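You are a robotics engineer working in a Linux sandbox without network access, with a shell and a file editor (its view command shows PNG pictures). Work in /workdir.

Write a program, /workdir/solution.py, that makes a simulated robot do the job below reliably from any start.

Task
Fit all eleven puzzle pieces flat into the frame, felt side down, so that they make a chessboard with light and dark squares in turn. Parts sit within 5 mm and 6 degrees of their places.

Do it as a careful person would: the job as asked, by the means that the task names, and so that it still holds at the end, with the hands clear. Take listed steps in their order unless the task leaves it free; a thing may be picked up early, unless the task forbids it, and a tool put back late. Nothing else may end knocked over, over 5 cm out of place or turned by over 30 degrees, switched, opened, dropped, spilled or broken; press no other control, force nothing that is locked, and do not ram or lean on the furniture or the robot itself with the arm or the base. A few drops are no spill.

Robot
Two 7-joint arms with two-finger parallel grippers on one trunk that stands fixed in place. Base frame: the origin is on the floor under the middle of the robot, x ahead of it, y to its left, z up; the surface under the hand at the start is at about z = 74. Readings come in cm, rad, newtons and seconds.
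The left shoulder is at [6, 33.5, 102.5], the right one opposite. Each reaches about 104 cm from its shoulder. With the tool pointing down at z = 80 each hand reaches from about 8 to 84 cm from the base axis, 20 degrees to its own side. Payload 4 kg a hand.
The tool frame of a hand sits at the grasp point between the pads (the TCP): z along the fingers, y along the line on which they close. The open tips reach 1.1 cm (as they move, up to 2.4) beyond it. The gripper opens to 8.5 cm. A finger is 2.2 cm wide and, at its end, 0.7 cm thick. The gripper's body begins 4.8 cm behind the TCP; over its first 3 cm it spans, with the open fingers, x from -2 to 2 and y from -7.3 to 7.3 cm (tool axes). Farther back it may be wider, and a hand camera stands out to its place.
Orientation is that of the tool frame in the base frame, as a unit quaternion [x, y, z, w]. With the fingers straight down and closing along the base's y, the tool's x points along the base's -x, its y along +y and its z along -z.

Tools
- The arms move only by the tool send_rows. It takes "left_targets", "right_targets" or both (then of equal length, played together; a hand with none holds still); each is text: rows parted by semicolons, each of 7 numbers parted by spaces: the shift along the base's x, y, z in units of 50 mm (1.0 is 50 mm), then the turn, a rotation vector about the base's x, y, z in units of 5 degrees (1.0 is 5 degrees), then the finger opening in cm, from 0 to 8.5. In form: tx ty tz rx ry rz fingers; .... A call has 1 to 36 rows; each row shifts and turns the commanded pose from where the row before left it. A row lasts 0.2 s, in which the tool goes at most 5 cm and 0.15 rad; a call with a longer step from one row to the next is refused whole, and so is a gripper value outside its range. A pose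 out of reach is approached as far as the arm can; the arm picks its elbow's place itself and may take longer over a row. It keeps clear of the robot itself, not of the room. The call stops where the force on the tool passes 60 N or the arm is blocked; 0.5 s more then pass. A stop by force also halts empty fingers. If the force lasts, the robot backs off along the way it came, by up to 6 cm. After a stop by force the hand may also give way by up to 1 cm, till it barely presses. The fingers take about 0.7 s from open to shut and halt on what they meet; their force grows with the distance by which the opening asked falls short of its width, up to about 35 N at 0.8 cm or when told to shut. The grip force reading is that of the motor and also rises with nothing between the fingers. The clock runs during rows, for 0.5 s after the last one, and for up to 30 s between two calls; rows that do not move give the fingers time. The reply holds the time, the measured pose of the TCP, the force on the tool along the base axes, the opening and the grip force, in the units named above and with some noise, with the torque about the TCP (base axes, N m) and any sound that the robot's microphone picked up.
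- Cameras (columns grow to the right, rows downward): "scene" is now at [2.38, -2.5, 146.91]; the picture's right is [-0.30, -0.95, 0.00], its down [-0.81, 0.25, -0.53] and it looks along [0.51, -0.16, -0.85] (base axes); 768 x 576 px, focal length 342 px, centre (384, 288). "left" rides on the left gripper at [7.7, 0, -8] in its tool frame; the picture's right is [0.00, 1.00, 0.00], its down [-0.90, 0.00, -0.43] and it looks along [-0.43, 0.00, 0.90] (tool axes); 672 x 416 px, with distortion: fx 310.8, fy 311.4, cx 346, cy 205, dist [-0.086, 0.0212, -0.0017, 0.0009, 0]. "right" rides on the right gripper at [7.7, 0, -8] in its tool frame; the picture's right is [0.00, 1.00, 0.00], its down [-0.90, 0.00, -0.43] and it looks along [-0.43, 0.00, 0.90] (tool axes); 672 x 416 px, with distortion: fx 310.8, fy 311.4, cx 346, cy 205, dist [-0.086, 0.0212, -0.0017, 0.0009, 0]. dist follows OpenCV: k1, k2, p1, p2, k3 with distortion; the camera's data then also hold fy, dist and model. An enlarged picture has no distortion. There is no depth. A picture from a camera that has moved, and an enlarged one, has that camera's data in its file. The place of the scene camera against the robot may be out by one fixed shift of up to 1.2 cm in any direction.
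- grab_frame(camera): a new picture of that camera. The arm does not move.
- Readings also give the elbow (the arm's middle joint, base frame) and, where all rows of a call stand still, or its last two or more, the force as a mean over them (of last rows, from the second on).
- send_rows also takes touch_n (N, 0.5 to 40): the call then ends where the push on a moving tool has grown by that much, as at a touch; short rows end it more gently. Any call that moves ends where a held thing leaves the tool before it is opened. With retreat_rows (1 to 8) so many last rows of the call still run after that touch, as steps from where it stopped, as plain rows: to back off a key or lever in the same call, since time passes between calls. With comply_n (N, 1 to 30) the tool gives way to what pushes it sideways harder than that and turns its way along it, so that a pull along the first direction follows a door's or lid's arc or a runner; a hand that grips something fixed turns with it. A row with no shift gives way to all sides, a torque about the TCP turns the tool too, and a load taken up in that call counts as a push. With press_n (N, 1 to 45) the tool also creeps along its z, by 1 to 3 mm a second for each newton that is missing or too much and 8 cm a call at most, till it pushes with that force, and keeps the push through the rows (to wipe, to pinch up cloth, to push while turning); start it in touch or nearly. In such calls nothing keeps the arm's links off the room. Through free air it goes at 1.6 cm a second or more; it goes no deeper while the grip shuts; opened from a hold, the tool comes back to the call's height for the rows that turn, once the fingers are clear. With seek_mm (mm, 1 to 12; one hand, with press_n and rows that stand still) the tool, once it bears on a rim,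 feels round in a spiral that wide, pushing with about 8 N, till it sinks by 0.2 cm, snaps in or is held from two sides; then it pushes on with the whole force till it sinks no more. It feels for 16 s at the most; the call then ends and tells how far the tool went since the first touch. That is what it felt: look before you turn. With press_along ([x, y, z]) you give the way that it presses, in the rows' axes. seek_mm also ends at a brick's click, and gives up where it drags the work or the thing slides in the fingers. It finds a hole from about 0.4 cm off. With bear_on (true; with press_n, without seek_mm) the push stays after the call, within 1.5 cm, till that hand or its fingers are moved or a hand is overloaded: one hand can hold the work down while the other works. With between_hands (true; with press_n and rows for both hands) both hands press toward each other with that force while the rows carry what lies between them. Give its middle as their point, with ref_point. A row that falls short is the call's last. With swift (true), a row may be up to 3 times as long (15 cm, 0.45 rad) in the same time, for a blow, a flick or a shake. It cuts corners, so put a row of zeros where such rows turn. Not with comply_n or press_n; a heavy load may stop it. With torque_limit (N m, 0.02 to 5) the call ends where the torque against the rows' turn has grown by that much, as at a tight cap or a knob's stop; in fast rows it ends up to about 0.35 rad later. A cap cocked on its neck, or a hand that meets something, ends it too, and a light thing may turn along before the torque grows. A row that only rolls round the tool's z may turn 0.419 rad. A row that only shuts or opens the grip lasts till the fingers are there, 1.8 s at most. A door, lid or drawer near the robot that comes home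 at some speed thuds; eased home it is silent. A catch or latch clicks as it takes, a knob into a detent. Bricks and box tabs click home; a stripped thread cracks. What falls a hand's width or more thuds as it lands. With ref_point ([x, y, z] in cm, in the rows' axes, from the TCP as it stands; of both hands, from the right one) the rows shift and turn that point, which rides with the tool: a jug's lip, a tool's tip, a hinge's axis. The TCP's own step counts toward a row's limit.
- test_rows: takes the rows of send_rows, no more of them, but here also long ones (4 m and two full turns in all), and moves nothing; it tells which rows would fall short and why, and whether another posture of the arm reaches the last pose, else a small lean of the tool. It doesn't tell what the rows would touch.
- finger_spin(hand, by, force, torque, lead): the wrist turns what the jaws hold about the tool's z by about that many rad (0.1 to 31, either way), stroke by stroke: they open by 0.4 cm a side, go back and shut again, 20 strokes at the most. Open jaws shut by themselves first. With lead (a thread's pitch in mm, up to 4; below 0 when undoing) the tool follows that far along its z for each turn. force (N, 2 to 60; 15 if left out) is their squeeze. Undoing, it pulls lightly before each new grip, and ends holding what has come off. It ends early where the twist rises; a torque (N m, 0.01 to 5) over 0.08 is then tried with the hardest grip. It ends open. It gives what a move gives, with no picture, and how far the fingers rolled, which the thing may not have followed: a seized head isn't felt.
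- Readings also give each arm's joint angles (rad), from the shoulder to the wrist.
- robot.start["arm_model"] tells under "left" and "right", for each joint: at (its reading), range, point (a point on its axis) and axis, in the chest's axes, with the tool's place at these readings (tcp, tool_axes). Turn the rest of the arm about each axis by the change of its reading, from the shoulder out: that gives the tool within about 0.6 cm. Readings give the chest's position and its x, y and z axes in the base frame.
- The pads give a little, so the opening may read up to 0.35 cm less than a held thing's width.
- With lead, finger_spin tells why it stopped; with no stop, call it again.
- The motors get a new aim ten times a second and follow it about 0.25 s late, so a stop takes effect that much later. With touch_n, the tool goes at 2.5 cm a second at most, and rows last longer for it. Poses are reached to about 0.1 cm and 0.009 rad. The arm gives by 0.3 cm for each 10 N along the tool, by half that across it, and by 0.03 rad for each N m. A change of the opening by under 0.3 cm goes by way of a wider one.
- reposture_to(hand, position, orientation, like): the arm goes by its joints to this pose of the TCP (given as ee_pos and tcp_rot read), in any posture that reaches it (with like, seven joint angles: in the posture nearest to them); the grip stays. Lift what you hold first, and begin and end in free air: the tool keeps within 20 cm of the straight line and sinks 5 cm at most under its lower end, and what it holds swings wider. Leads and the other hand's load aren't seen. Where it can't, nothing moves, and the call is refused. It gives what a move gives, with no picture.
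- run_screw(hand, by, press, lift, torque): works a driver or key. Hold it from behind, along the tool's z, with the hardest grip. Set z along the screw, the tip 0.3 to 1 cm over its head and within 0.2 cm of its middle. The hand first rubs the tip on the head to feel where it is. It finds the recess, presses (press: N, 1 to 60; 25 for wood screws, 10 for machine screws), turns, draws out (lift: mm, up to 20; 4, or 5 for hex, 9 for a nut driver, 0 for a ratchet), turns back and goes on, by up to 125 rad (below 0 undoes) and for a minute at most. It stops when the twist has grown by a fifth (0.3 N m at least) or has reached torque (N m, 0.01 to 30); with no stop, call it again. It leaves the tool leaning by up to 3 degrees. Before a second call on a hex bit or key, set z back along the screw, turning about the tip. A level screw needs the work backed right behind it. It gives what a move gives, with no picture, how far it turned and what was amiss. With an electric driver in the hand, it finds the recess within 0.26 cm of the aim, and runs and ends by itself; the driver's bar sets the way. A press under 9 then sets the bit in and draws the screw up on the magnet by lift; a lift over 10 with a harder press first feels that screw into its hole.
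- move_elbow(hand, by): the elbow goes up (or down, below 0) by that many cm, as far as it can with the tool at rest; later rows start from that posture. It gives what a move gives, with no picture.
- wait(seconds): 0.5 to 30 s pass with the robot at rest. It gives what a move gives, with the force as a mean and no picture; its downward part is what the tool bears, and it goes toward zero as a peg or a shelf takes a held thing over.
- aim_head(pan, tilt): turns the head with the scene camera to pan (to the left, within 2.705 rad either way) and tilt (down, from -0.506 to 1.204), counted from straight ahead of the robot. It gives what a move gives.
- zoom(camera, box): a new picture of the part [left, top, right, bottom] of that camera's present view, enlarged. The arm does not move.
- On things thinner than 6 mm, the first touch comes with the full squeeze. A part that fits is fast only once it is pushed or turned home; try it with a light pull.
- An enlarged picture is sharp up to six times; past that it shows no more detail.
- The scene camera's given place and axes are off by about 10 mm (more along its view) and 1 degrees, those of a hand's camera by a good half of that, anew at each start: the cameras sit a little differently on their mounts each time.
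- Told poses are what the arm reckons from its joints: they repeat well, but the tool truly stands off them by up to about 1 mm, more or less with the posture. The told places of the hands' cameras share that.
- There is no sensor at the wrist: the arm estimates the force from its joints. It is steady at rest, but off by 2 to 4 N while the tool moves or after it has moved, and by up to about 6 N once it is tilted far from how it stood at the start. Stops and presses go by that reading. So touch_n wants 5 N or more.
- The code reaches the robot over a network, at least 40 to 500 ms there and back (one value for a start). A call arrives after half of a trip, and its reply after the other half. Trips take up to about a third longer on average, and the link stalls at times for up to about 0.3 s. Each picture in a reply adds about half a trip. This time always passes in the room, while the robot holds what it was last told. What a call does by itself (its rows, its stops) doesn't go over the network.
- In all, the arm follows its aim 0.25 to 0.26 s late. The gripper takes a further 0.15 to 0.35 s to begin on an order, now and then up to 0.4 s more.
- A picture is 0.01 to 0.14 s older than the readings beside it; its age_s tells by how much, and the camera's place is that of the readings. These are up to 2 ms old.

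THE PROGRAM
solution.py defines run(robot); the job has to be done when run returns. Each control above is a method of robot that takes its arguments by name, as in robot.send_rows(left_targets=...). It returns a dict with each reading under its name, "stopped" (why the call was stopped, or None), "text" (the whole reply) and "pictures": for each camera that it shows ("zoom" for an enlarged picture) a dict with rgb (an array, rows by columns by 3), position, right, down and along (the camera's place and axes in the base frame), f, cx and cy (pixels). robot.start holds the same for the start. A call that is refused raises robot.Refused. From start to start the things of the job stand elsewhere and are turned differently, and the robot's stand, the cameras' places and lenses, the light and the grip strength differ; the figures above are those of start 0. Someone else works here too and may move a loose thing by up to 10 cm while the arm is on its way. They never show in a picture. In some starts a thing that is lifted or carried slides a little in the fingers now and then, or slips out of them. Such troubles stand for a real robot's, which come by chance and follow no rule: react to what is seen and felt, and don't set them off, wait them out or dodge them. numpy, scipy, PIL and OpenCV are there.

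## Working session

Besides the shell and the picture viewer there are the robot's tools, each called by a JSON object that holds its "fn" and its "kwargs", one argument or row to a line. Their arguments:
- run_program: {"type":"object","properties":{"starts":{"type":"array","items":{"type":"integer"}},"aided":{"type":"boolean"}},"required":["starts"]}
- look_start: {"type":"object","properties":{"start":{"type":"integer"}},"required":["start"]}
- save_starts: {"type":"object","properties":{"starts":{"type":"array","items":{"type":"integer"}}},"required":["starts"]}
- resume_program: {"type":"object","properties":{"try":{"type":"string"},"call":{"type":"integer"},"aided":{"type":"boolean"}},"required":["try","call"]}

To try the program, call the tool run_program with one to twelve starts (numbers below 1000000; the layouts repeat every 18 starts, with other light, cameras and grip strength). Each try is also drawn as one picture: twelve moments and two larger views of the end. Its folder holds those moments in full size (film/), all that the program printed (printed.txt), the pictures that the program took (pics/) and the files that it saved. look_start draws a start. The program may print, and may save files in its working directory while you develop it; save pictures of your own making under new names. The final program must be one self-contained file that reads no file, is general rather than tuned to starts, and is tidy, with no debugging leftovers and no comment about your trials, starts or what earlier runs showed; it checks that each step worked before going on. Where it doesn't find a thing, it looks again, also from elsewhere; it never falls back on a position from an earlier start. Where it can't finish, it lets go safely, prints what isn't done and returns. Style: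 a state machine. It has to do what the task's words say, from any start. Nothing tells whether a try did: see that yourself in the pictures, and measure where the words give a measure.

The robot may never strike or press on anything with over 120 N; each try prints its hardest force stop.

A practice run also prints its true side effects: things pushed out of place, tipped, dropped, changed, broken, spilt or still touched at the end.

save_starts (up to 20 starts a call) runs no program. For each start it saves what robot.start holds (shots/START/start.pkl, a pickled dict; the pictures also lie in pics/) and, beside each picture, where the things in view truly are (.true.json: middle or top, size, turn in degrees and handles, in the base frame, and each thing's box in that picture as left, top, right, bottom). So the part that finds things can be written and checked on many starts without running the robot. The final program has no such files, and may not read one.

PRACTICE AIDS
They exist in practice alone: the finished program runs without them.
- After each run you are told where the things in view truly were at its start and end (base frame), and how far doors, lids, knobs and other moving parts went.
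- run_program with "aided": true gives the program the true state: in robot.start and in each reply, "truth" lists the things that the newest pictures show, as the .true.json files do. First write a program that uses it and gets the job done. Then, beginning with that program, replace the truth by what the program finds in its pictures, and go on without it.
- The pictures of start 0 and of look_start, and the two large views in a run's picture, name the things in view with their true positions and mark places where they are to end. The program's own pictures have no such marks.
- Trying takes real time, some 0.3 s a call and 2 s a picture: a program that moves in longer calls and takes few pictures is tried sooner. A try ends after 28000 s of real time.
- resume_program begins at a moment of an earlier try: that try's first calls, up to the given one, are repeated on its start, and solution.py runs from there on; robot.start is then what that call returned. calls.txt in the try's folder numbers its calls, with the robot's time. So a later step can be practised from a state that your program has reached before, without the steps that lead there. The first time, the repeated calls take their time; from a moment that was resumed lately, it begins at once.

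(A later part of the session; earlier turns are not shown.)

```bash
cd /workdir && ls -la . src dev runs && wc -l src/*.py
```

```text
.:
total 136
drwxr-xr-x 10 agent agent  4096 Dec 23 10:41 .
drwxr-xr-x 22 root  root   4096 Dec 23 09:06 ..
drwxr-xr-x  2 agent agent  4096 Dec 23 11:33 __pycache__
-rwxr-xr-x  1 agent agent   194 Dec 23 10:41 build.sh
drwxr-xr-x  2 agent agent  4096 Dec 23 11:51 dev
drwxr-xr-x  2 agent agent  4096 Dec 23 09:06 pics
drwxr-xr-x 23 agent agent  4096 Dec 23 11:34 runs
drwxr-xr-x 20 agent agent  4096 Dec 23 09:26 shots
-rw-r--r--  1 agent agent 86099 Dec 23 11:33 solution.py
drwxr-xr-x  2 agent agent  4096 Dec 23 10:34 src
drwxr-xr-x  3 agent agent  4096 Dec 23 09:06 start0
drwxr-xr-x  2 agent agent  4096 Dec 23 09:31 tmp

dev:
total 148
drwxr-xr-x  2 agent agent  4096 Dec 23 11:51 .
drwxr-xr-x 10 agent agent  4096 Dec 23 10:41 ..
-rw-r--r--  1 agent agent   604 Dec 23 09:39 col.py
-rw-r--r--  1 agent agent  2199 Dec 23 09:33 exlib.py
-rw-r--r--  1 agent agent  1713 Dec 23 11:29 lib.py
-rw-r--r--  1 agent agent  3271 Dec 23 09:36 meas1.py
-rw-r--r--  1 agent agent  1368 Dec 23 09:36 meas2.py
-rw-r--r--  1 agent agent  1822 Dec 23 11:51 replay.py
-rw-r--r--  1 agent agent   790 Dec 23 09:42 shapes.py
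-rw-r--r--  1 agent agent 86099 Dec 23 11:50 sol_007.py
-rw-r--r--  1 agent agent  2398 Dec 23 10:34 t_plan.py
-rw-r--r--  1 agent agent  1425 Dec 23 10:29 t_survey.py
-rw-r--r--  1 agent agent  5307 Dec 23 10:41 tail.py
-rw-r--r--  1 agent agent  1345 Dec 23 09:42 tile.py
-rw-r--r--  1 agent agent   662 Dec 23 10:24 v1.py

runs:
total 92
drwxr-xr-x 23 agent agent 4096 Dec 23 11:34 .
drwxr-xr-x 10 agent agent 4096 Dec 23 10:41 ..
drwxr-xr-x  3 agent agent 4096 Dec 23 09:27 002_start1
drwxr-xr-x  4 agent agent 4096 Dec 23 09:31 003_start0
drwxr-xr-x  4 agent agent 4096 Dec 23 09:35 004_start0
drwxr-xr-x  4 agent agent 4096 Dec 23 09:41 005_start0
drwxr-xr-x  4 agent agent 4096 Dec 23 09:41 005_start1
drwxr-xr-x  4 agent agent 4096 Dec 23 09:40 005_start12
drwxr-xr-x  4 agent agent 4096 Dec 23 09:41 005_start13
drwxr-xr-x  4 agent agent 4096 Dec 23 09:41 005_start15
drwxr-xr-x  4 agent agent 4096 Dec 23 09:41 005_start16
drwxr-xr-x  4 agent agent 4096 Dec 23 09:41 005_start2
drwxr-xr-x  4 agent agent 4096 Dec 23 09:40 005_start5
drwxr-xr-x  4 agent agent 4096 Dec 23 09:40 005_start6
drwxr-xr-x  4 agent agent 4096 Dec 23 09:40 005_start7
drwxr-xr-x  4 agent agent 4096 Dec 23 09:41 005_start8
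drwxr-xr-x  4 agent agent 4096 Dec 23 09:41 005_start9
drwxr-xr-x  4 agent agent 4096 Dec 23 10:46 006_start0
drwxr-xr-x  4 agent agent 4096 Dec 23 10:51 006_start6
drwxr-xr-x  4 agent agent 4096 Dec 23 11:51 007_start0
drwxr-xr-x  4 agent agent 4096 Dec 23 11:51 007_start2
drwxr-xr-x  4 agent agent 4096 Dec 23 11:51 007_start6
drwxr-xr-x  4 agent agent 4096 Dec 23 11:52 007_start9

src:
total 100
drwxr-xr-x  2 agent agent  4096 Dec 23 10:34 .
drwxr-xr-x 10 agent agent  4096 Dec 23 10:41 ..
-rw-r--r--  1 agent agent 15232 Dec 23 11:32 a_geometry.py
-rw-r--r--  1 agent agent 14630 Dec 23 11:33 b_vision.py
-rw-r--r--  1 agent agent  6493 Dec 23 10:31 c_arm.py
-rw-r--r--  1 agent agent  9860 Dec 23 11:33 d_world.py
-rw-r--r--  1 agent agent 12387 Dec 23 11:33 e_plan.py
-rw-r--r--  1 agent agent 22190 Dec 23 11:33 f_job.py
  335 src/a_geometry.py
  263 src/b_vision.py
  130 src/c_arm.py
  189 src/d_world.py
  212 src/e_plan.py
  478 src/f_job.py
 1607 total
```

```bash
cd /workdir && cat src/a_geometry.py src/b_vision.py
```

```text
"""Fit the eleven pieces of a chessboard puzzle into their frame.

The head camera finds the frame and the pieces. The hand cameras are calibrated on a piece and
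then measure each piece before the grip, in the fingers, and against the frame and its neighbours.
A planner picks the turn of the board, the order, the arm and the grip, and sets a piece down for
a new grip where no single grip serves. A state machine runs the job and checks every step.

Lengths are in cm, angles in rad, and a pose is a 4 x 4 matrix.
"""
from collections import Counter, namedtuple
from contextlib import suppress
from enum import Enum
from itertools import product

import cv2
import numpy as np
from scipy.ndimage import distance_transform_edt, gaussian_filter1d
from scipy.optimize import least_squares, linear_sum_assignment
from scipy.spatial.transform import Rotation, Slerp

DEG = np.pi / 180
UP = np.array([0.0, 0.0, 1.0])
SIDES = ((1, 0), (0, 1), (-1, 0), (0, -1))

# The puzzle: each piece from above, row by row, with its light and dark squares.
PATTERNS = ("L./DL/LD/D.", ".DL/.LD/LD.", ".L.L/LDLD", ".D/DL/.D/.L", "LD/DL/L./D.", "LD/DL/.D",
            ".D./DLD/.DL", ".DL/DLD/..L", "LDL/DL./L..", ".D./DL./LDL", "LDLD/DL..")
CELL, THICK, BEVEL = 2.0, 1.8, 0.05
PLAY = 0.1                          # gap between neighbours in the finished board
FRAME_OUT, FRAME_IN = 9.65, 8.05    # half widths of the frame
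RIM, FLOOR = 1.6, 0.8               # heights over the table
SEAT = FLOOR + THICK                # top of a piece that lies in the frame

# The robot.
TABLE_Z = 74.0                      # rough height of the table; the arms feel for the true one
UPPER_ARM, FOREARM, WRIST = 42.07, 31.44, 30.95
CAMERA_AT, CAMERA_ALONG = np.array([7.7, 0.0, -8.0]), np.array([-0.43, 0.0, 0.90])
WIDE_OPEN = 8.5
PAD = 1.1                           # half width of a finger

# Kinds of edge that the cameras measure.
BETWEEN, LIGHT_SIDE, DARK_SIDE, RIM_TOP, RIM_FOOT = range(5)


# ------------------------------------------------------------------------------------ poses

def make_pose(rotation, position):
    pose = np.zeros(np.shape(rotation)[:-2] + (4, 4))
    pose[..., :3, :3], pose[..., :3, 3], pose[..., 3, 3] = rotation, position, 1.0
    return pose


def flat_pose(x, y, z, yaw=0.0):
    return make_pose(Rotation.from_rotvec(yaw * UP).as_matrix(), (x, y, z))


def twist(values):
    """The pose for a shift and a rotation vector."""
    return make_pose(Rotation.from_rotvec(values[3:]).as_matrix(), values[:3])


def untwist(pose):
    return np.r_[pose[:3, 3], Rotation.from_matrix(pose[:3, :3]).as_rotvec()]


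def between(first, second):
    """The second pose as seen from the first."""
    return np.linalg.inv(first) @ second


def place(pose, points):
    """Points given in a pose's frame, in the outer frame; takes a stack of poses too."""
    return points @ np.swapaxes(pose[..., :3, :3], -1, -2) + pose[..., None, :3, 3]


def raised(pose, height):
    pose = pose.copy()
    pose[..., 2, 3] += height
    return pose


def yaw_of(pose):
    return np.arctan2(pose[..., 1, 0], pose[..., 0, 0])


def slope_of(pose):
    return np.arccos(np.clip(pose[..., 2, 2], -1, 1))


def flattened(pose, z):
    return flat_pose(pose[0, 3], pose[1, 3], z, yaw_of(pose))


def wrap(angle, period=2 * np.pi):
    return (angle + period / 2) % period - period / 2


def unit(vectors):
    return vectors / np.maximum(np.linalg.norm(vectors, axis=-1, keepdims=True), 1e-9)


def ramp(values, low, high):
    return np.clip((values - low) / (high - low), 0, 1)


def mismatch(first, second):
    """Distance and angle between two poses."""
    step = untwist(between(first, second))
    return np.linalg.norm(step[:3]), np.linalg.norm(step[3:])


def tool_axes(yaw, lean):
    """Fingers down and the camera toward yaw; a lean swings the fingertips to the camera's side."""
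    ahead = np.array([np.cos(yaw), np.sin(yaw), 0.0])
    x = np.cos(lean) * ahead + np.sin(lean) * UP
    z = np.sin(lean) * ahead - np.cos(lean) * UP
    return np.column_stack([x, np.cross(z, x), z])


# --------------------------------------------------------------------------------- the hand

def tip_reach(opening):
    """How far the fingertips stand beyond the TCP."""
    return np.interp(opening, (0, 2, 3, 4, 5, 6, 7, 8.5), (2.40, 2.44, 2.38, 2.27, 2.11, 1.90, 1.63, 1.12))


def finger_points(opening):
    """Points all over both fingers, in the tool frame."""
    levels = ((0, PAD, 0.7), (0.5, PAD, 0.8), (1, PAD, 0.9), (2, PAD, 1.4), (3.5, 1.4, 2.4))
    return np.array([(x * half, side * (opening / 2 + y * thick), tip_reach(opening) - back)
                     for (back, half, thick), side, x, y
                     in product(levels, (-1, 1), (-1, -0.5, 0, 0.5, 1), (0, 0.5, 1))])


def body_points():
    """Points on the gripper's linkage, body and camera, in the tool frame."""
    linkage = product((-2, 2), (-5.5, -3, 0, 3, 5.5), (-3.0,))
    body = product((-2, 2), (-7.3, -4, 0, 4, 7.3), (-4.8,))
    barrel = product((-4.5, 0, 4.5), (-4.5, 0, 4.5), (-9.0, -15.0))
    camera = product((5.3, 10.5), (-2.5, 2.5), (-7.0, -12.0))
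    return np.array([*linkage, *body, *barrel, *camera])


def hand_points(*openings):
    return np.concatenate([body_points(), *map(finger_points, openings)])


def hand_boxes(tool, opening):
    """The fingers and the body as boxes that can hide things from the hand's camera."""
    tip, half = tip_reach(opening), opening / 2
    boxes = [((-2.0, -7.3, -12.0), (2.0, 7.3, -4.8))]
    for wide, out, low, high in ((PAD, 1.2, tip - 2, tip), (1.4, 2.6, tip - 4.5, tip - 2), (2.0, 4.0, -4.8, tip - 4.5)):
        boxes += [((-wide, half, low), (wide, half + out, high)), ((-wide, -half - out, low), (wide, -half, high))]
    return tool, np.array(boxes)


def hidden(points, eye, solids, margin=0.2):
    """Which points lie behind one of the solids, each a pose with its boxes."""
    result = np.zeros(len(points), bool)
    for pose, boxes in solids:
        inverse = np.linalg.inv(pose)
        start, end = place(inverse, points)[:, None], place(inverse, eye[None])
        way = np.where(abs(end - start) < 1e-9, 1e-9, end - start)
        low, high = (boxes[:, 0] - margin - start) / way, (boxes[:, 1] + margin - start) / way
        enter, leave = np.minimum(low, high).max(2), np.maximum(low, high).min(2)
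        result |= ((enter < leave) & (leave > 0) & (enter < 1)).any(1)
    return result


# ------------------------------------------------------------------------------- the puzzle

Grip = namedtuple("Grip", "tool width lean depth cost")


class Shape:
    """One piece. Its frame lies in the middle of its top, z up."""

    def __init__(self, pattern):
        squares = [(x, -y, mark == "L") for y, row in enumerate(pattern.split("/"))
                   for x, mark in enumerate(row) if mark != "."]
        grid = np.array(squares)[:, :2]
        self.cells = CELL * (grid - (grid.min(0) + grid.max(0)) / 2)
        self.light = np.array([light for _, _, light in squares])
        self.tops = np.c_[self.cells, np.zeros(len(grid))]
        self.boxes = np.stack([self.tops - (CELL / 2, CELL / 2, THICK), self.tops + (CELL / 2, CELL / 2, 0)], 1)
        self.corners = np.array([(x + dx, y + dy, z) for (x, y), dx, dy, z
                                 in product(self.cells, (-1, 1), (-1, 1), (0, -THICK))])
        self.edges = self._edges({(x, y) for x, y, _ in squares}, squares)
        self.light_edges = self.edges[self.edges[:, 6] != DARK_SIDE]
        self.grips = self._grips()
        self.tools = np.array([grip.tool for grip in self.grips])

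    def _edges(self, taken, squares):
        """Rows of point, outward normal and kind along the edges of the top."""
        rows = []
        for (x, y, light), middle in zip(squares, self.cells):
            for nx, ny in SIDES:
                inner = (x + nx, y + ny) in taken
                if inner and not light:
                    continue
                kind = BETWEEN if inner else LIGHT_SIDE if light else DARK_SIDE
                out = {BETWEEN: 0.992, LIGHT_SIDE: 0.958, DARK_SIDE: 0.942}[kind]    # where the bevels show the edge
                rows += [(middle[0] + nx * out - ny * s, middle[1] + ny * out + nx * s, -BEVEL, nx, ny, 0, kind)
                         for s in np.linspace(-0.6, 0.6, 5)]
        return np.array(rows)

    def _grips(self):
        """All tool poses in which both pads meet flat, opposite sides of the piece."""
        grips = []
        pad = np.array(list(product(np.linspace(-PAD, PAD, 23), np.arange(0.05, 3, 0.1))))
        for yaw, lean, depth in product(np.arange(4) * 90 * DEG, np.array([-18, 0, 10, 18, 25, 31, 37]) * DEG,
                                        (0.78, 1.35)):
            axes = tool_axes(yaw, lean)
            ahead = np.array([np.cos(yaw), np.sin(yaw), 0.0])
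            along, across = self.tops @ ahead, self.tops @ axes[:, 1]
            tip_z = PAD * abs(np.sin(lean)) - depth
            points = pad[:, :1] * axes[:, 0] - pad[:, 1:] * axes[:, 2] + tip_z * UP
            patch = points[points[:, 2] < 0] @ ahead
            for at in np.arange(-4, 4.01, 0.25):
                near = (along + 1.25 > at + patch.min()) & (along - 1.25 < at + patch.max())
                if not near.any():
                    continue
                low, high = across[near].min(), across[near].max()
                width = high - low + CELL - PLAY
                on_cell = abs(at + patch[:, None] - along) <= CELL / 2 + 1e-6
                both = (on_cell & (abs(across - low) < 0.1)).any(1) & (on_cell & (abs(across - high) < 0.1)).any(1)
                if width > 6 or both.mean() < 0.7 or np.ptp(patch[both]) < 1.2:
                    continue
                lever = abs(at + patch[both].mean() - along.mean())
                cost = (1.5 * (1 - both.mean()) + 0.35 * lever + 0.1 * lever ** 2 + 0.7 * (depth < 1)
                        + abs(lean) / (25 * DEG) + 0.6 * (lean < 0) + 0.3 * (width > 5) + 0.2 * (width < 3))
                tip = at * ahead + (low + high) / 2 * axes[:, 1] + tip_z * UP
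                grips.append(Grip(make_pose(axes, tip - tip_reach(width) * axes[:, 2]), width, lean, depth, cost))
        return sorted(grips, key=lambda grip: grip.cost)


def frame_edges():
    """Rows of point, outward normal and kind round the frame, whose own frame lies on the table."""
    return np.array([(nx * FRAME_OUT - ny * s, ny * FRAME_OUT + nx * s, z, nx, ny, 0, kind)
                     for (nx, ny), s, (z, kind)
                     in product(SIDES, np.linspace(-9.2, 9.2, 47), ((RIM, RIM_TOP), (0, RIM_FOOT)))])


def moved_edges(pose, edges):
    return np.c_[place(pose, edges[:, :3]), edges[:, 3:6] @ pose[:3, :3].T, edges[:, 6]]


def square_of(points):
    """Column and row of the board's squares under points given in the frame's own frame."""
    return np.floor(points[..., :2] / CELL + 4).astype(int)


def solve_puzzle(shapes):
    """The pose of every piece in the frame, such that the colours alternate."""
    options = [[] for _ in range(64)]
    for index, shape in enumerate(shapes):
        for turn, column, row in product(range(4), range(8), range(8)):
            pose = flat_pose(0, 0, SEAT, turn * 90 * DEG)
            pose[:2, 3] = CELL * (np.array([column, row]) - 3.5) - place(pose, shape.tops)[0, :2]
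            squares = square_of(place(pose, shape.tops))
            if squares.min() >= 0 and squares.max() < 8 and np.all(squares.sum(1) % 2 == shape.light):
                bits = [int(bit) for bit in squares @ (1, 8)]
                options[min(bits)].append((index, sum(1 << bit for bit in bits), pose))

    def fill(covered, chosen):
        if len(chosen) == len(shapes):
            return [chosen[index] for index in range(len(shapes))]
        first_free = (~covered & (covered + 1)).bit_length() - 1
        for index, bits, pose in options[first_free]:
            if index not in chosen and not covered & bits:
                solution = fill(covered | bits, {**chosen, index: pose})
                if solution:
                    return solution
        return None

    return fill(0, {})


class Puzzle:
    """The pieces, their places in the frame, and the gaps that their true poses leave."""
    WALL = -1

    def __init__(self):
        self.shapes = [Shape(pattern) for pattern in PATTERNS]
        self.slots = solve_puzzle(self.shapes)
        self.owner = {}
        for index, (shape, slot) in enumerate(zip(self.shapes, self.slots)):
            self.owner.update({tuple(square): index for square in square_of(place(slot, shape.tops))})
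        self.joints = []
        for (column, row), index in self.owner.items():
            for nx, ny in SIDES:
                other = self.owner.get((column + nx, row + ny), self.WALL)
                if other < index:
                    middle = CELL * (np.array([column, row]) - 3.5) + (nx, ny)
                    self.joints += [(index, other, middle + (-ny * s, nx * s), (nx, ny)) for s in (-0.9, 0.9)]
        self.closing = np.zeros((len(self.joints), len(self.shapes), 3))
        for k, (index, other, point, (nx, ny)) in enumerate(self.joints):
            for piece, sign in ((index, 1), (other, -1)):
                if piece != self.WALL:
                    x, y = point - self.slots[piece][:2, 3]
                    self.closing[k, piece] = sign * np.array([nx, ny, x * ny - y * nx])

    def neighbours(self, index, side):
        """The pieces, or the wall, that a piece meets on one side."""
        return {self.owner.get((column + side[0], row + side[1]), self.WALL)
                for (column, row), owner in self.owner.items() if owner == index} - {index}

    def offset(self, index, pose):
        """Shift and turn of a pose in the frame from the piece's place."""
        slot = self.slots[index]
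        return np.r_[pose[:2, 3] - slot[:2, 3], wrap(yaw_of(pose) - yaw_of(slot))]

    def best_pose(self, index, seated, alone=False):
        """Where a piece leaves the widest gaps, and the narrowest of them.

        The pieces still to come are fitted in as well, unless it is to be placed alone.
        """
        free = [index] if alone else [k for k in range(len(self.shapes)) if k == index or k not in seated]
        present = {self.WALL, *seated, *free}
        rows = [k for k, (a, b, _, _) in enumerate(self.joints) if {a, b} <= present and {a, b} & set(free)]
        gaps = PLAY - sum((self.closing[rows, k] @ self.offset(k, pose) for k, pose in seated.items() if k != index),
                          np.zeros(len(rows)))
        closing = self.closing[rows][:, free].reshape(len(rows), -1)
        wanted, stiff = (2.3 if alone else 1.0) * PLAY, np.tile((1, 1, 6), len(free))

        def residuals(moves):
            return np.r_[np.maximum(wanted - gaps + closing @ moves, 0) ** 2 / PLAY, 0.1 * stiff * moves]

        moves = least_squares(residuals, np.zeros(3 * len(free))).x if rows else np.zeros(3)
        x, y, turn = moves.reshape(-1, 3)[free.index(index)]
        slot = self.slots[index]
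        narrowest = (gaps - closing @ moves).min() if rows else wanted
        return flat_pose(slot[0, 3] + x, slot[1, 3] + y, SEAT, yaw_of(slot) + turn), narrowest


# ----------------------------------------------------------------------------------- vision

Fit = namedtuple("Fit", "pose support spread marks")
Marks = namedtuple("Marks", "points kinds pixels normals")

# How far a fit may stray from its first guess: x, y, z and the turns about them.
NEARBY = np.array([0.1, 0.1, 0.005, 0.02 * DEG, 0.02 * DEG, 1.5 * DEG])
FLAT = np.array([2, 2, 0.005, 0.02 * DEG, 0.02 * DEG, 20 * DEG])
ON_TABLE = np.array([1, 1, 0.1, 0.25 * DEG, 0.25 * DEG, 10 * DEG])
GRIPPED = np.array([0.15, 0.15, 0.06, 0.6 * DEG, 0.6 * DEG, 1.5 * DEG])
RESTING = np.array([2, 2, 0.4, 3 * DEG, 3 * DEG, 20 * DEG])
LEVEL = np.array([2, 2, 1.0, 0.4 * DEG, 0.4 * DEG, 20 * DEG])
ANY_WAY = np.array([2, 2, 1.0, 10 * DEG, 10 * DEG, 20 * DEG])


class View:
    """A picture without distortion, with the solids that hide parts of it."""

    def __init__(self, picture, mount=np.eye(4), solids=()):
        axes = np.column_stack([picture["right"], picture["down"], picture["along"]])
        self.told = make_pose(Rotation.from_matrix(axes).as_matrix(), picture["position"])
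        self.pose = self.told @ mount
        self.eye = self.pose[:3, 3]
        self.focal = picture["f"]
        self.centre = np.array([picture["cx"], picture["cy"]]) - 0.5
        self.solids = list(solids)
        self.rgb = np.asarray(picture["rgb"], np.float32)
        self.size = np.array(self.rgb.shape[1::-1])
        # Colours count against the table's own, so that shade and colour cast drop out.
        red, self.green, blue = cv2.split(cv2.GaussianBlur(self.rgb, (0, 0), 0.8) + 4)
        tones = np.log([red / self.green, self.green / blue, self.green])
        greenish = (tones[0] < -0.08) & (tones[1] > 0.04)
        usual = np.median(tones[:, greenish], axis=1) if greenish.sum() > 3000 else (-0.21, 0.21, np.median(tones[2]))
        self.warmth, yellowness, brightness = tones - np.reshape(usual, (3, 1, 1))
        self.table = (self.warmth < 0.11) & (self.green > blue)
        self.light = ramp(yellowness - 0.85 * self.warmth + 0.1 * brightness, -0.35, -0.19)
        self.dark = (1 - self.light) * (1 - 0.6 * ramp(self.warmth + 0.3 * brightness, 0.45, 0.65))

    def to_pixels(self, local):
        return local[..., :2] / np.maximum(local[..., 2:], 1e-3) * self.focal + self.centre

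    def project(self, points):
        return self.to_pixels((points - self.eye) @ self.pose[:3, :3])

    def on_plane(self, pixels, z):
        rays = np.c_[(pixels - self.centre) / self.focal, np.ones(len(pixels))] @ self.pose[:3, :3].T
        return self.eye + rays * (z - self.eye[2]) / np.minimum(rays[:, 2:], -0.05)

    def sees(self, points, solids=(), border=3):
        pixels = self.project(points)
        inside = np.all((pixels > border) & (pixels < self.size - 1 - border), axis=1)
        return inside & ~hidden(points, self.eye, [*self.solids, *solids])

    def sample(self, image, points, outside=0.0):
        """An image's values where a grid of points in space appears in it."""
        return cv2.remap(np.asarray(image, np.float32), self.project(points).astype(np.float32), None,
                         cv2.INTER_LINEAR, borderValue=outside)


def square_grid(middle, z, count, step):
    """Points on a level square, indexed [y, x], with count steps to each side of the middle."""
    x, y = np.meshgrid(*(c + step * np.arange(-count, count + 1) for c in middle[:2]))
    return np.dstack([x, y, np.full_like(x, z)])


def turned(image, yaw):
    """A square map in axes that are turned by yaw about its middle."""
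    middle = (len(image) - 1) / 2
    return cv2.warpAffine(image, cv2.getRotationMatrix2D((middle, middle), yaw / DEG, 1), image.shape[::-1])


def find_marks(view, pose, edges, reach):
    """Seek each model edge in the picture, at most reach away from where the pose puts it."""
    points, normals, kinds = place(pose, edges[:, :3]), edges[:, 3:6] @ pose[:3, :3].T, edges[:, 6].astype(int)
    pixels = view.project(points)
    tangents = view.project(points + 0.1 * np.cross(pose[:3, 2], normals)) - pixels
    across = unit(tangents[:, ::-1] * (1, -1))
    scale = np.sum(across * (view.project(points + 0.1 * normals) - pixels), axis=1) / 0.1
    across *= np.sign(scale)[:, None]
    limit = np.maximum(reach * abs(scale), 1.5)
    steps = np.arange(-np.ceil(limit.max()) - 3, np.ceil(limit.max()) + 3.1, 0.5)
    lines = pixels[:, None] + across[:, None] * steps[:, None]
    profile = np.mean([cv2.remap(view.rgb, (lines + k * tangents[:, None]).astype(np.float32), None,
                                 cv2.INTER_LINEAR, borderMode=cv2.BORDER_REPLICATE) for k in (-1.2, -0.6, 0, 0.6, 1.2)], 0)
    fall = -2 * gaussian_filter1d(profile, 2.0, axis=1, order=1)
    weights = np.array([(0.7, 0.7, -0.4), (0.9, 0.6, -0.5), (0, 0, 0), (1, -1, 0), (1, -1, 0)])
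    strength = np.where(kinds[:, None] == DARK_SIDE, np.linalg.norm(fall, axis=2) * 0.7,
                        np.einsum("nsc,nc->ns", fall, weights[kinds]))
    peaks = np.zeros_like(strength)
    peaks[:, 1:-1] = strength[:, 1:-1] * (strength[:, 1:-1] >= np.maximum(strength[:, :-2], strength[:, 2:]))
    nearness = np.maximum(1 - 0.5 * (steps / limit[:, None]) ** 2, 0) * (abs(steps) <= limit[:, None])
    best, rows = np.clip((peaks * nearness).argmax(1), 1, len(steps) - 2), np.arange(len(edges))
    before, peak, after = (strength[rows, best + k] for k in (-1, 0, 1))
    offset = steps[best] + 0.25 * (before - after) / np.minimum(before - 2 * peak + after, -1e-6)
    needed = np.array([5.0, 5.0, 3.0, 2.5, 1.5])[kinds]
    found = (peaks * nearness)[rows, best] > needed
    return Marks(edges[found, :3], kinds[found], (pixels + across * offset[:, None])[found], across[found])


def mark_errors(view, in_camera, marks):
    """How far each mark lies off its edge, in cm at the thing, and what is normal for that."""
    local = place(in_camera, marks.points)
    size = local[:, 2] / view.focal
    return np.sum((view.to_pixels(local) - marks.pixels) * marks.normals, axis=1) * size, np.hypot(0.02, 0.3 * size)


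def visible_edges(view, pose, edges, solids):
    """The edges that stand out in a view: those between squares and those on the outline."""
    points, kinds = place(pose, edges[:, :3]), edges[:, 6]
    facing = np.sum(unit(view.eye - points) * (edges[:, 3:6] @ pose[:3, :3].T), axis=1)
    clear = (kinds == BETWEEN) | np.where(kinds == RIM_FOOT, facing > 0, facing < 0)
    return edges[clear & view.sees(points, solids)]


def fit_pose(view, guess, edges, freedom, reaches=(0.5, 0.2, 0.1), solids=()):
    """Move a thing's pose until its edges lie on those of the picture.

    The result tells which share of the visible edges bears the pose out, and how sure it is.
    """
    pose, support, spread = guess, 0.0, freedom
    marks = Marks(np.zeros((0, 3)), np.zeros(0), np.zeros((0, 2)), np.zeros((0, 2)))
    for reach in reaches:
        shown = visible_edges(view, pose, edges, solids)
        marks = find_marks(view, pose, shown, reach) if len(shown) >= 10 else marks
        if len(shown) < 10 or len(marks.points) < 8:
            return Fit(guess, 0.0, freedom, marks)
        for _ in range(6):
            in_camera = between(view.pose, pose)
            errors, noise = mark_errors(view, in_camera, marks)
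            local = place(in_camera, marks.points)
            push = np.c_[marks.normals, -np.sum(marks.normals * local[:, :2], axis=1) / local[:, 2]] @ in_camera[:3, :3]
            jacobian = np.c_[push, np.cross(marks.points, push)]
            weights = 1 / (1 + (errors / np.maximum(reach / 3, 1.5 * noise)) ** 2) ** 2 / noise ** 2 / 2
            information = jacobian.T @ (weights[:, None] * jacobian) + np.diag(freedom ** -2.0)
            slope = jacobian.T @ (weights * errors) + untwist(between(guess, pose)) / freedom ** 2
            pose = pose @ twist(-np.linalg.solve(information, slope))
        good = abs(errors) < 2.2 * noise
        support = np.sum(marks.kinds[good] != DARK_SIDE) / max(np.sum(shown[:, 6] != DARK_SIDE), 5)
        spread = np.sqrt(np.diag(np.linalg.inv(information)))
    return Fit(pose, support, spread, Marks(*(part[good] for part in marks)))


def match_shapes(view, shapes, plane, radius):
    """For each shape, the score and the pose of its best match with its top in the plane, near its origin.

    Every square that the picture bears out counts for the match and every other against it.
    """
    step = 0.2
    inner = int(radius / step)
    count = int(np.hypot(inner, inner) + 5.5 / step)
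    grid = place(plane, square_grid((0, 0), 0, count, step))
    not_table = ramp(view.warmth, 0.07, 0.19)
    solid = np.min([view.sample(not_table, grid - depth * plane[:3, 2], 1.0) for depth in (0, 0.5, 1.0, 1.5)], axis=0)
    seen = view.sees(grid.reshape(-1, 3), border=0).reshape(solid.shape)
    maps = [np.where(seen, 2 * solid * view.sample(share, grid) - 1, -0.3).astype(np.float32)
            for share in (view.dark, view.light)]
    quarter_turns = [[np.rint(place(flat_pose(0, 0, 0, k * 90 * DEG), shape.tops)[:, :2] / step).astype(int)
                      for k in range(4)] for shape in shapes]
    best = [(-np.inf, None)] * len(shapes)
    for yaw in np.arange(0, 90, 3) * DEG:
        means = [cv2.blur(turned(image, yaw), (9, 9)) for image in maps]
        for index, shape in enumerate(shapes):
            for k, cells in enumerate(quarter_turns[index]):
                scores = sum(means[int(is_light)][y - inner:y + inner + 1, x - inner:x + inner + 1]
                             for (x, y), is_light in zip(cells + count, shape.light))
                _, score, _, at = cv2.minMaxLoc(scores)
                if score > best[index][0]:
                    x, y = step * (np.array(at) - inner)
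                    best[index] = score, plane @ flat_pose(0, 0, 0, yaw) @ flat_pose(x, y, 0, k * 90 * DEG)
    return best


def match_frame(view, middle, z, radius, solids=()):
    """Score and pose of the best match for a red square rim with the table round it."""
    step = 0.4
    half = int((FRAME_OUT + 1.4) / step)
    grid = square_grid(middle, z + RIM, int(radius / step) + half, step)
    seen = view.sees(grid.reshape(-1, 3), solids, 0).reshape(grid.shape[:2])
    red = (seen * view.sample(2 * ramp(view.warmth, 0.3, 0.6) - 1, grid)).astype(np.float32)
    green = (seen * (2 * np.maximum(*(view.sample(view.table, grid - down * UP) for down in (0, RIM))) - 1)).astype(np.float32)
    out = abs(square_grid((0, 0), 0, half, step)[..., :2]).max(2)
    rim, ring = (out > FRAME_IN) & (out < FRAME_OUT), out > FRAME_OUT
    best = -np.inf, None
    for yaw in np.arange(0, 90, 3) * DEG:
        scores = sum(cv2.matchTemplate(turned(image, yaw), (mask / mask.sum() / 2).astype(np.float32), cv2.TM_CCORR)
                     for image, mask in ((red, rim), (green, ring)))
        _, score, _, at = cv2.minMaxLoc(scores)
        if score > best[0]:
            x, y = step * (np.array(at) - (len(scores) - 1) / 2)
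            best = score, flat_pose(*middle[:2], z, yaw) @ flat_pose(x, y, 0)
    return best


def table_outline(view):
    """The table's top in a picture of the head camera, as a mask."""
    table = cv2.morphologyEx(view.table.astype(np.uint8), cv2.MORPH_OPEN, np.ones((5, 5), np.uint8))
    count, labels, stats, _ = cv2.connectedComponentsWithStats(table)
    mask = np.zeros(table.shape, np.uint8)
    if count > 1:
        areas = stats[1:, cv2.CC_STAT_AREA]
        large = np.isin(labels, 1 + np.flatnonzero(areas > 0.15 * areas.max()))
        cv2.fillConvexPoly(mask, cv2.convexHull(cv2.findNonZero(large.astype(np.uint8))), 1)
    return mask


def light_spots(view, z):
    """Places on the table with about as much light wood as a piece shows."""
    step = 0.4
    grid = square_grid((55, -8), z, int(72 / step), step)
    table = view.table.astype(np.float32)
    brightness = cv2.blur(view.green * table, (61, 61)) / np.maximum(cv2.blur(table, (61, 61)), 1e-3)
    on_table = cv2.erode(table_outline(view), np.ones((5, 5), np.uint8)) > 0
    light = view.sample(on_table & (view.green > 1.2 * brightness) & (view.warmth > 0.3), grid) > 0.5
    count, labels = cv2.connectedComponents(cv2.dilate(light.astype(np.uint8), np.ones((5, 5), np.uint8)))
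    spots = [grid[light & (labels == label)] for label in range(1, count)]
    return [spot.mean(0) for spot in spots if 2.5 < len(spot) * step ** 2 < 90]


def box_round(view, points, margin, least=0.0):
    """The part of a view, in its own proportions, that holds the points."""
    pixels = view.project(points)
    low, high = pixels.min(0) - margin, pixels.max(0) + margin
    half = view.size / 2 * np.clip(np.max((high - low) / view.size), least, 1)
    middle = np.clip((low + high) / 2, half, view.size - half)
    return [int(round(value)) for value in (*(middle - half), *(middle + half))]


def solve_mount(sightings, table):
    """How a hand's camera sits on its mount, from fits of one piece in views from several sides.

    Gives the correction to the camera's told pose, the piece's pose and the worst disagreement.
    """
    first = flattened(sightings[0][1].pose, table + THICK)
    view_noise = np.array([0.03, 0.03, 0.03, 0.12 * DEG, 0.12 * DEG, 0.12 * DEG])
    priors = np.r_[[0.6] * 3, [0.7 * DEG] * 3, 3, 3, 0.02, 0.3, np.tile(view_noise, len(sightings))]

    def residuals(values):
        mount, piece = twist(values[:6] * priors[:6]), first @ flat_pose(*(values[6:10] * priors[6:10]))
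        parts = [values]
        for (view, fit), noise in zip(sightings, values[10:].reshape(-1, 6)):
            errors, normal = mark_errors(view, between(view.told @ mount @ twist(noise * view_noise), piece), fit.marks)
            parts.append(errors / normal / 1.5)
        return np.concatenate(parts)

    values = least_squares(residuals, np.zeros(len(priors))).x
    found = values * priors
    return twist(found[:6]), first @ flat_pose(*found[6:10]), abs(values[10:]).max()


def solve_head_mount(view, anchors):
    """How the head camera sits on its mount, from things that both it and a hand's camera have placed."""
    priors = np.array([1.2] * 3 + [1.0 * DEG] * 3)
    corners = np.array(list(product((-3, 3), (-3, 3), (0,))))
    pixels = view.project(np.concatenate([place(seen, corners) for seen, _ in anchors]))
    points = np.concatenate([place(measured, corners) for _, measured in anchors])

    def residuals(values):
        local = place(np.linalg.inv(view.told @ twist(values * priors)), points)
        return np.r_[values, (view.to_pixels(local) - pixels).ravel()]

    return twist(least_squares(residuals, np.zeros(6), loss="cauchy", f_scale=2).x * priors)
```

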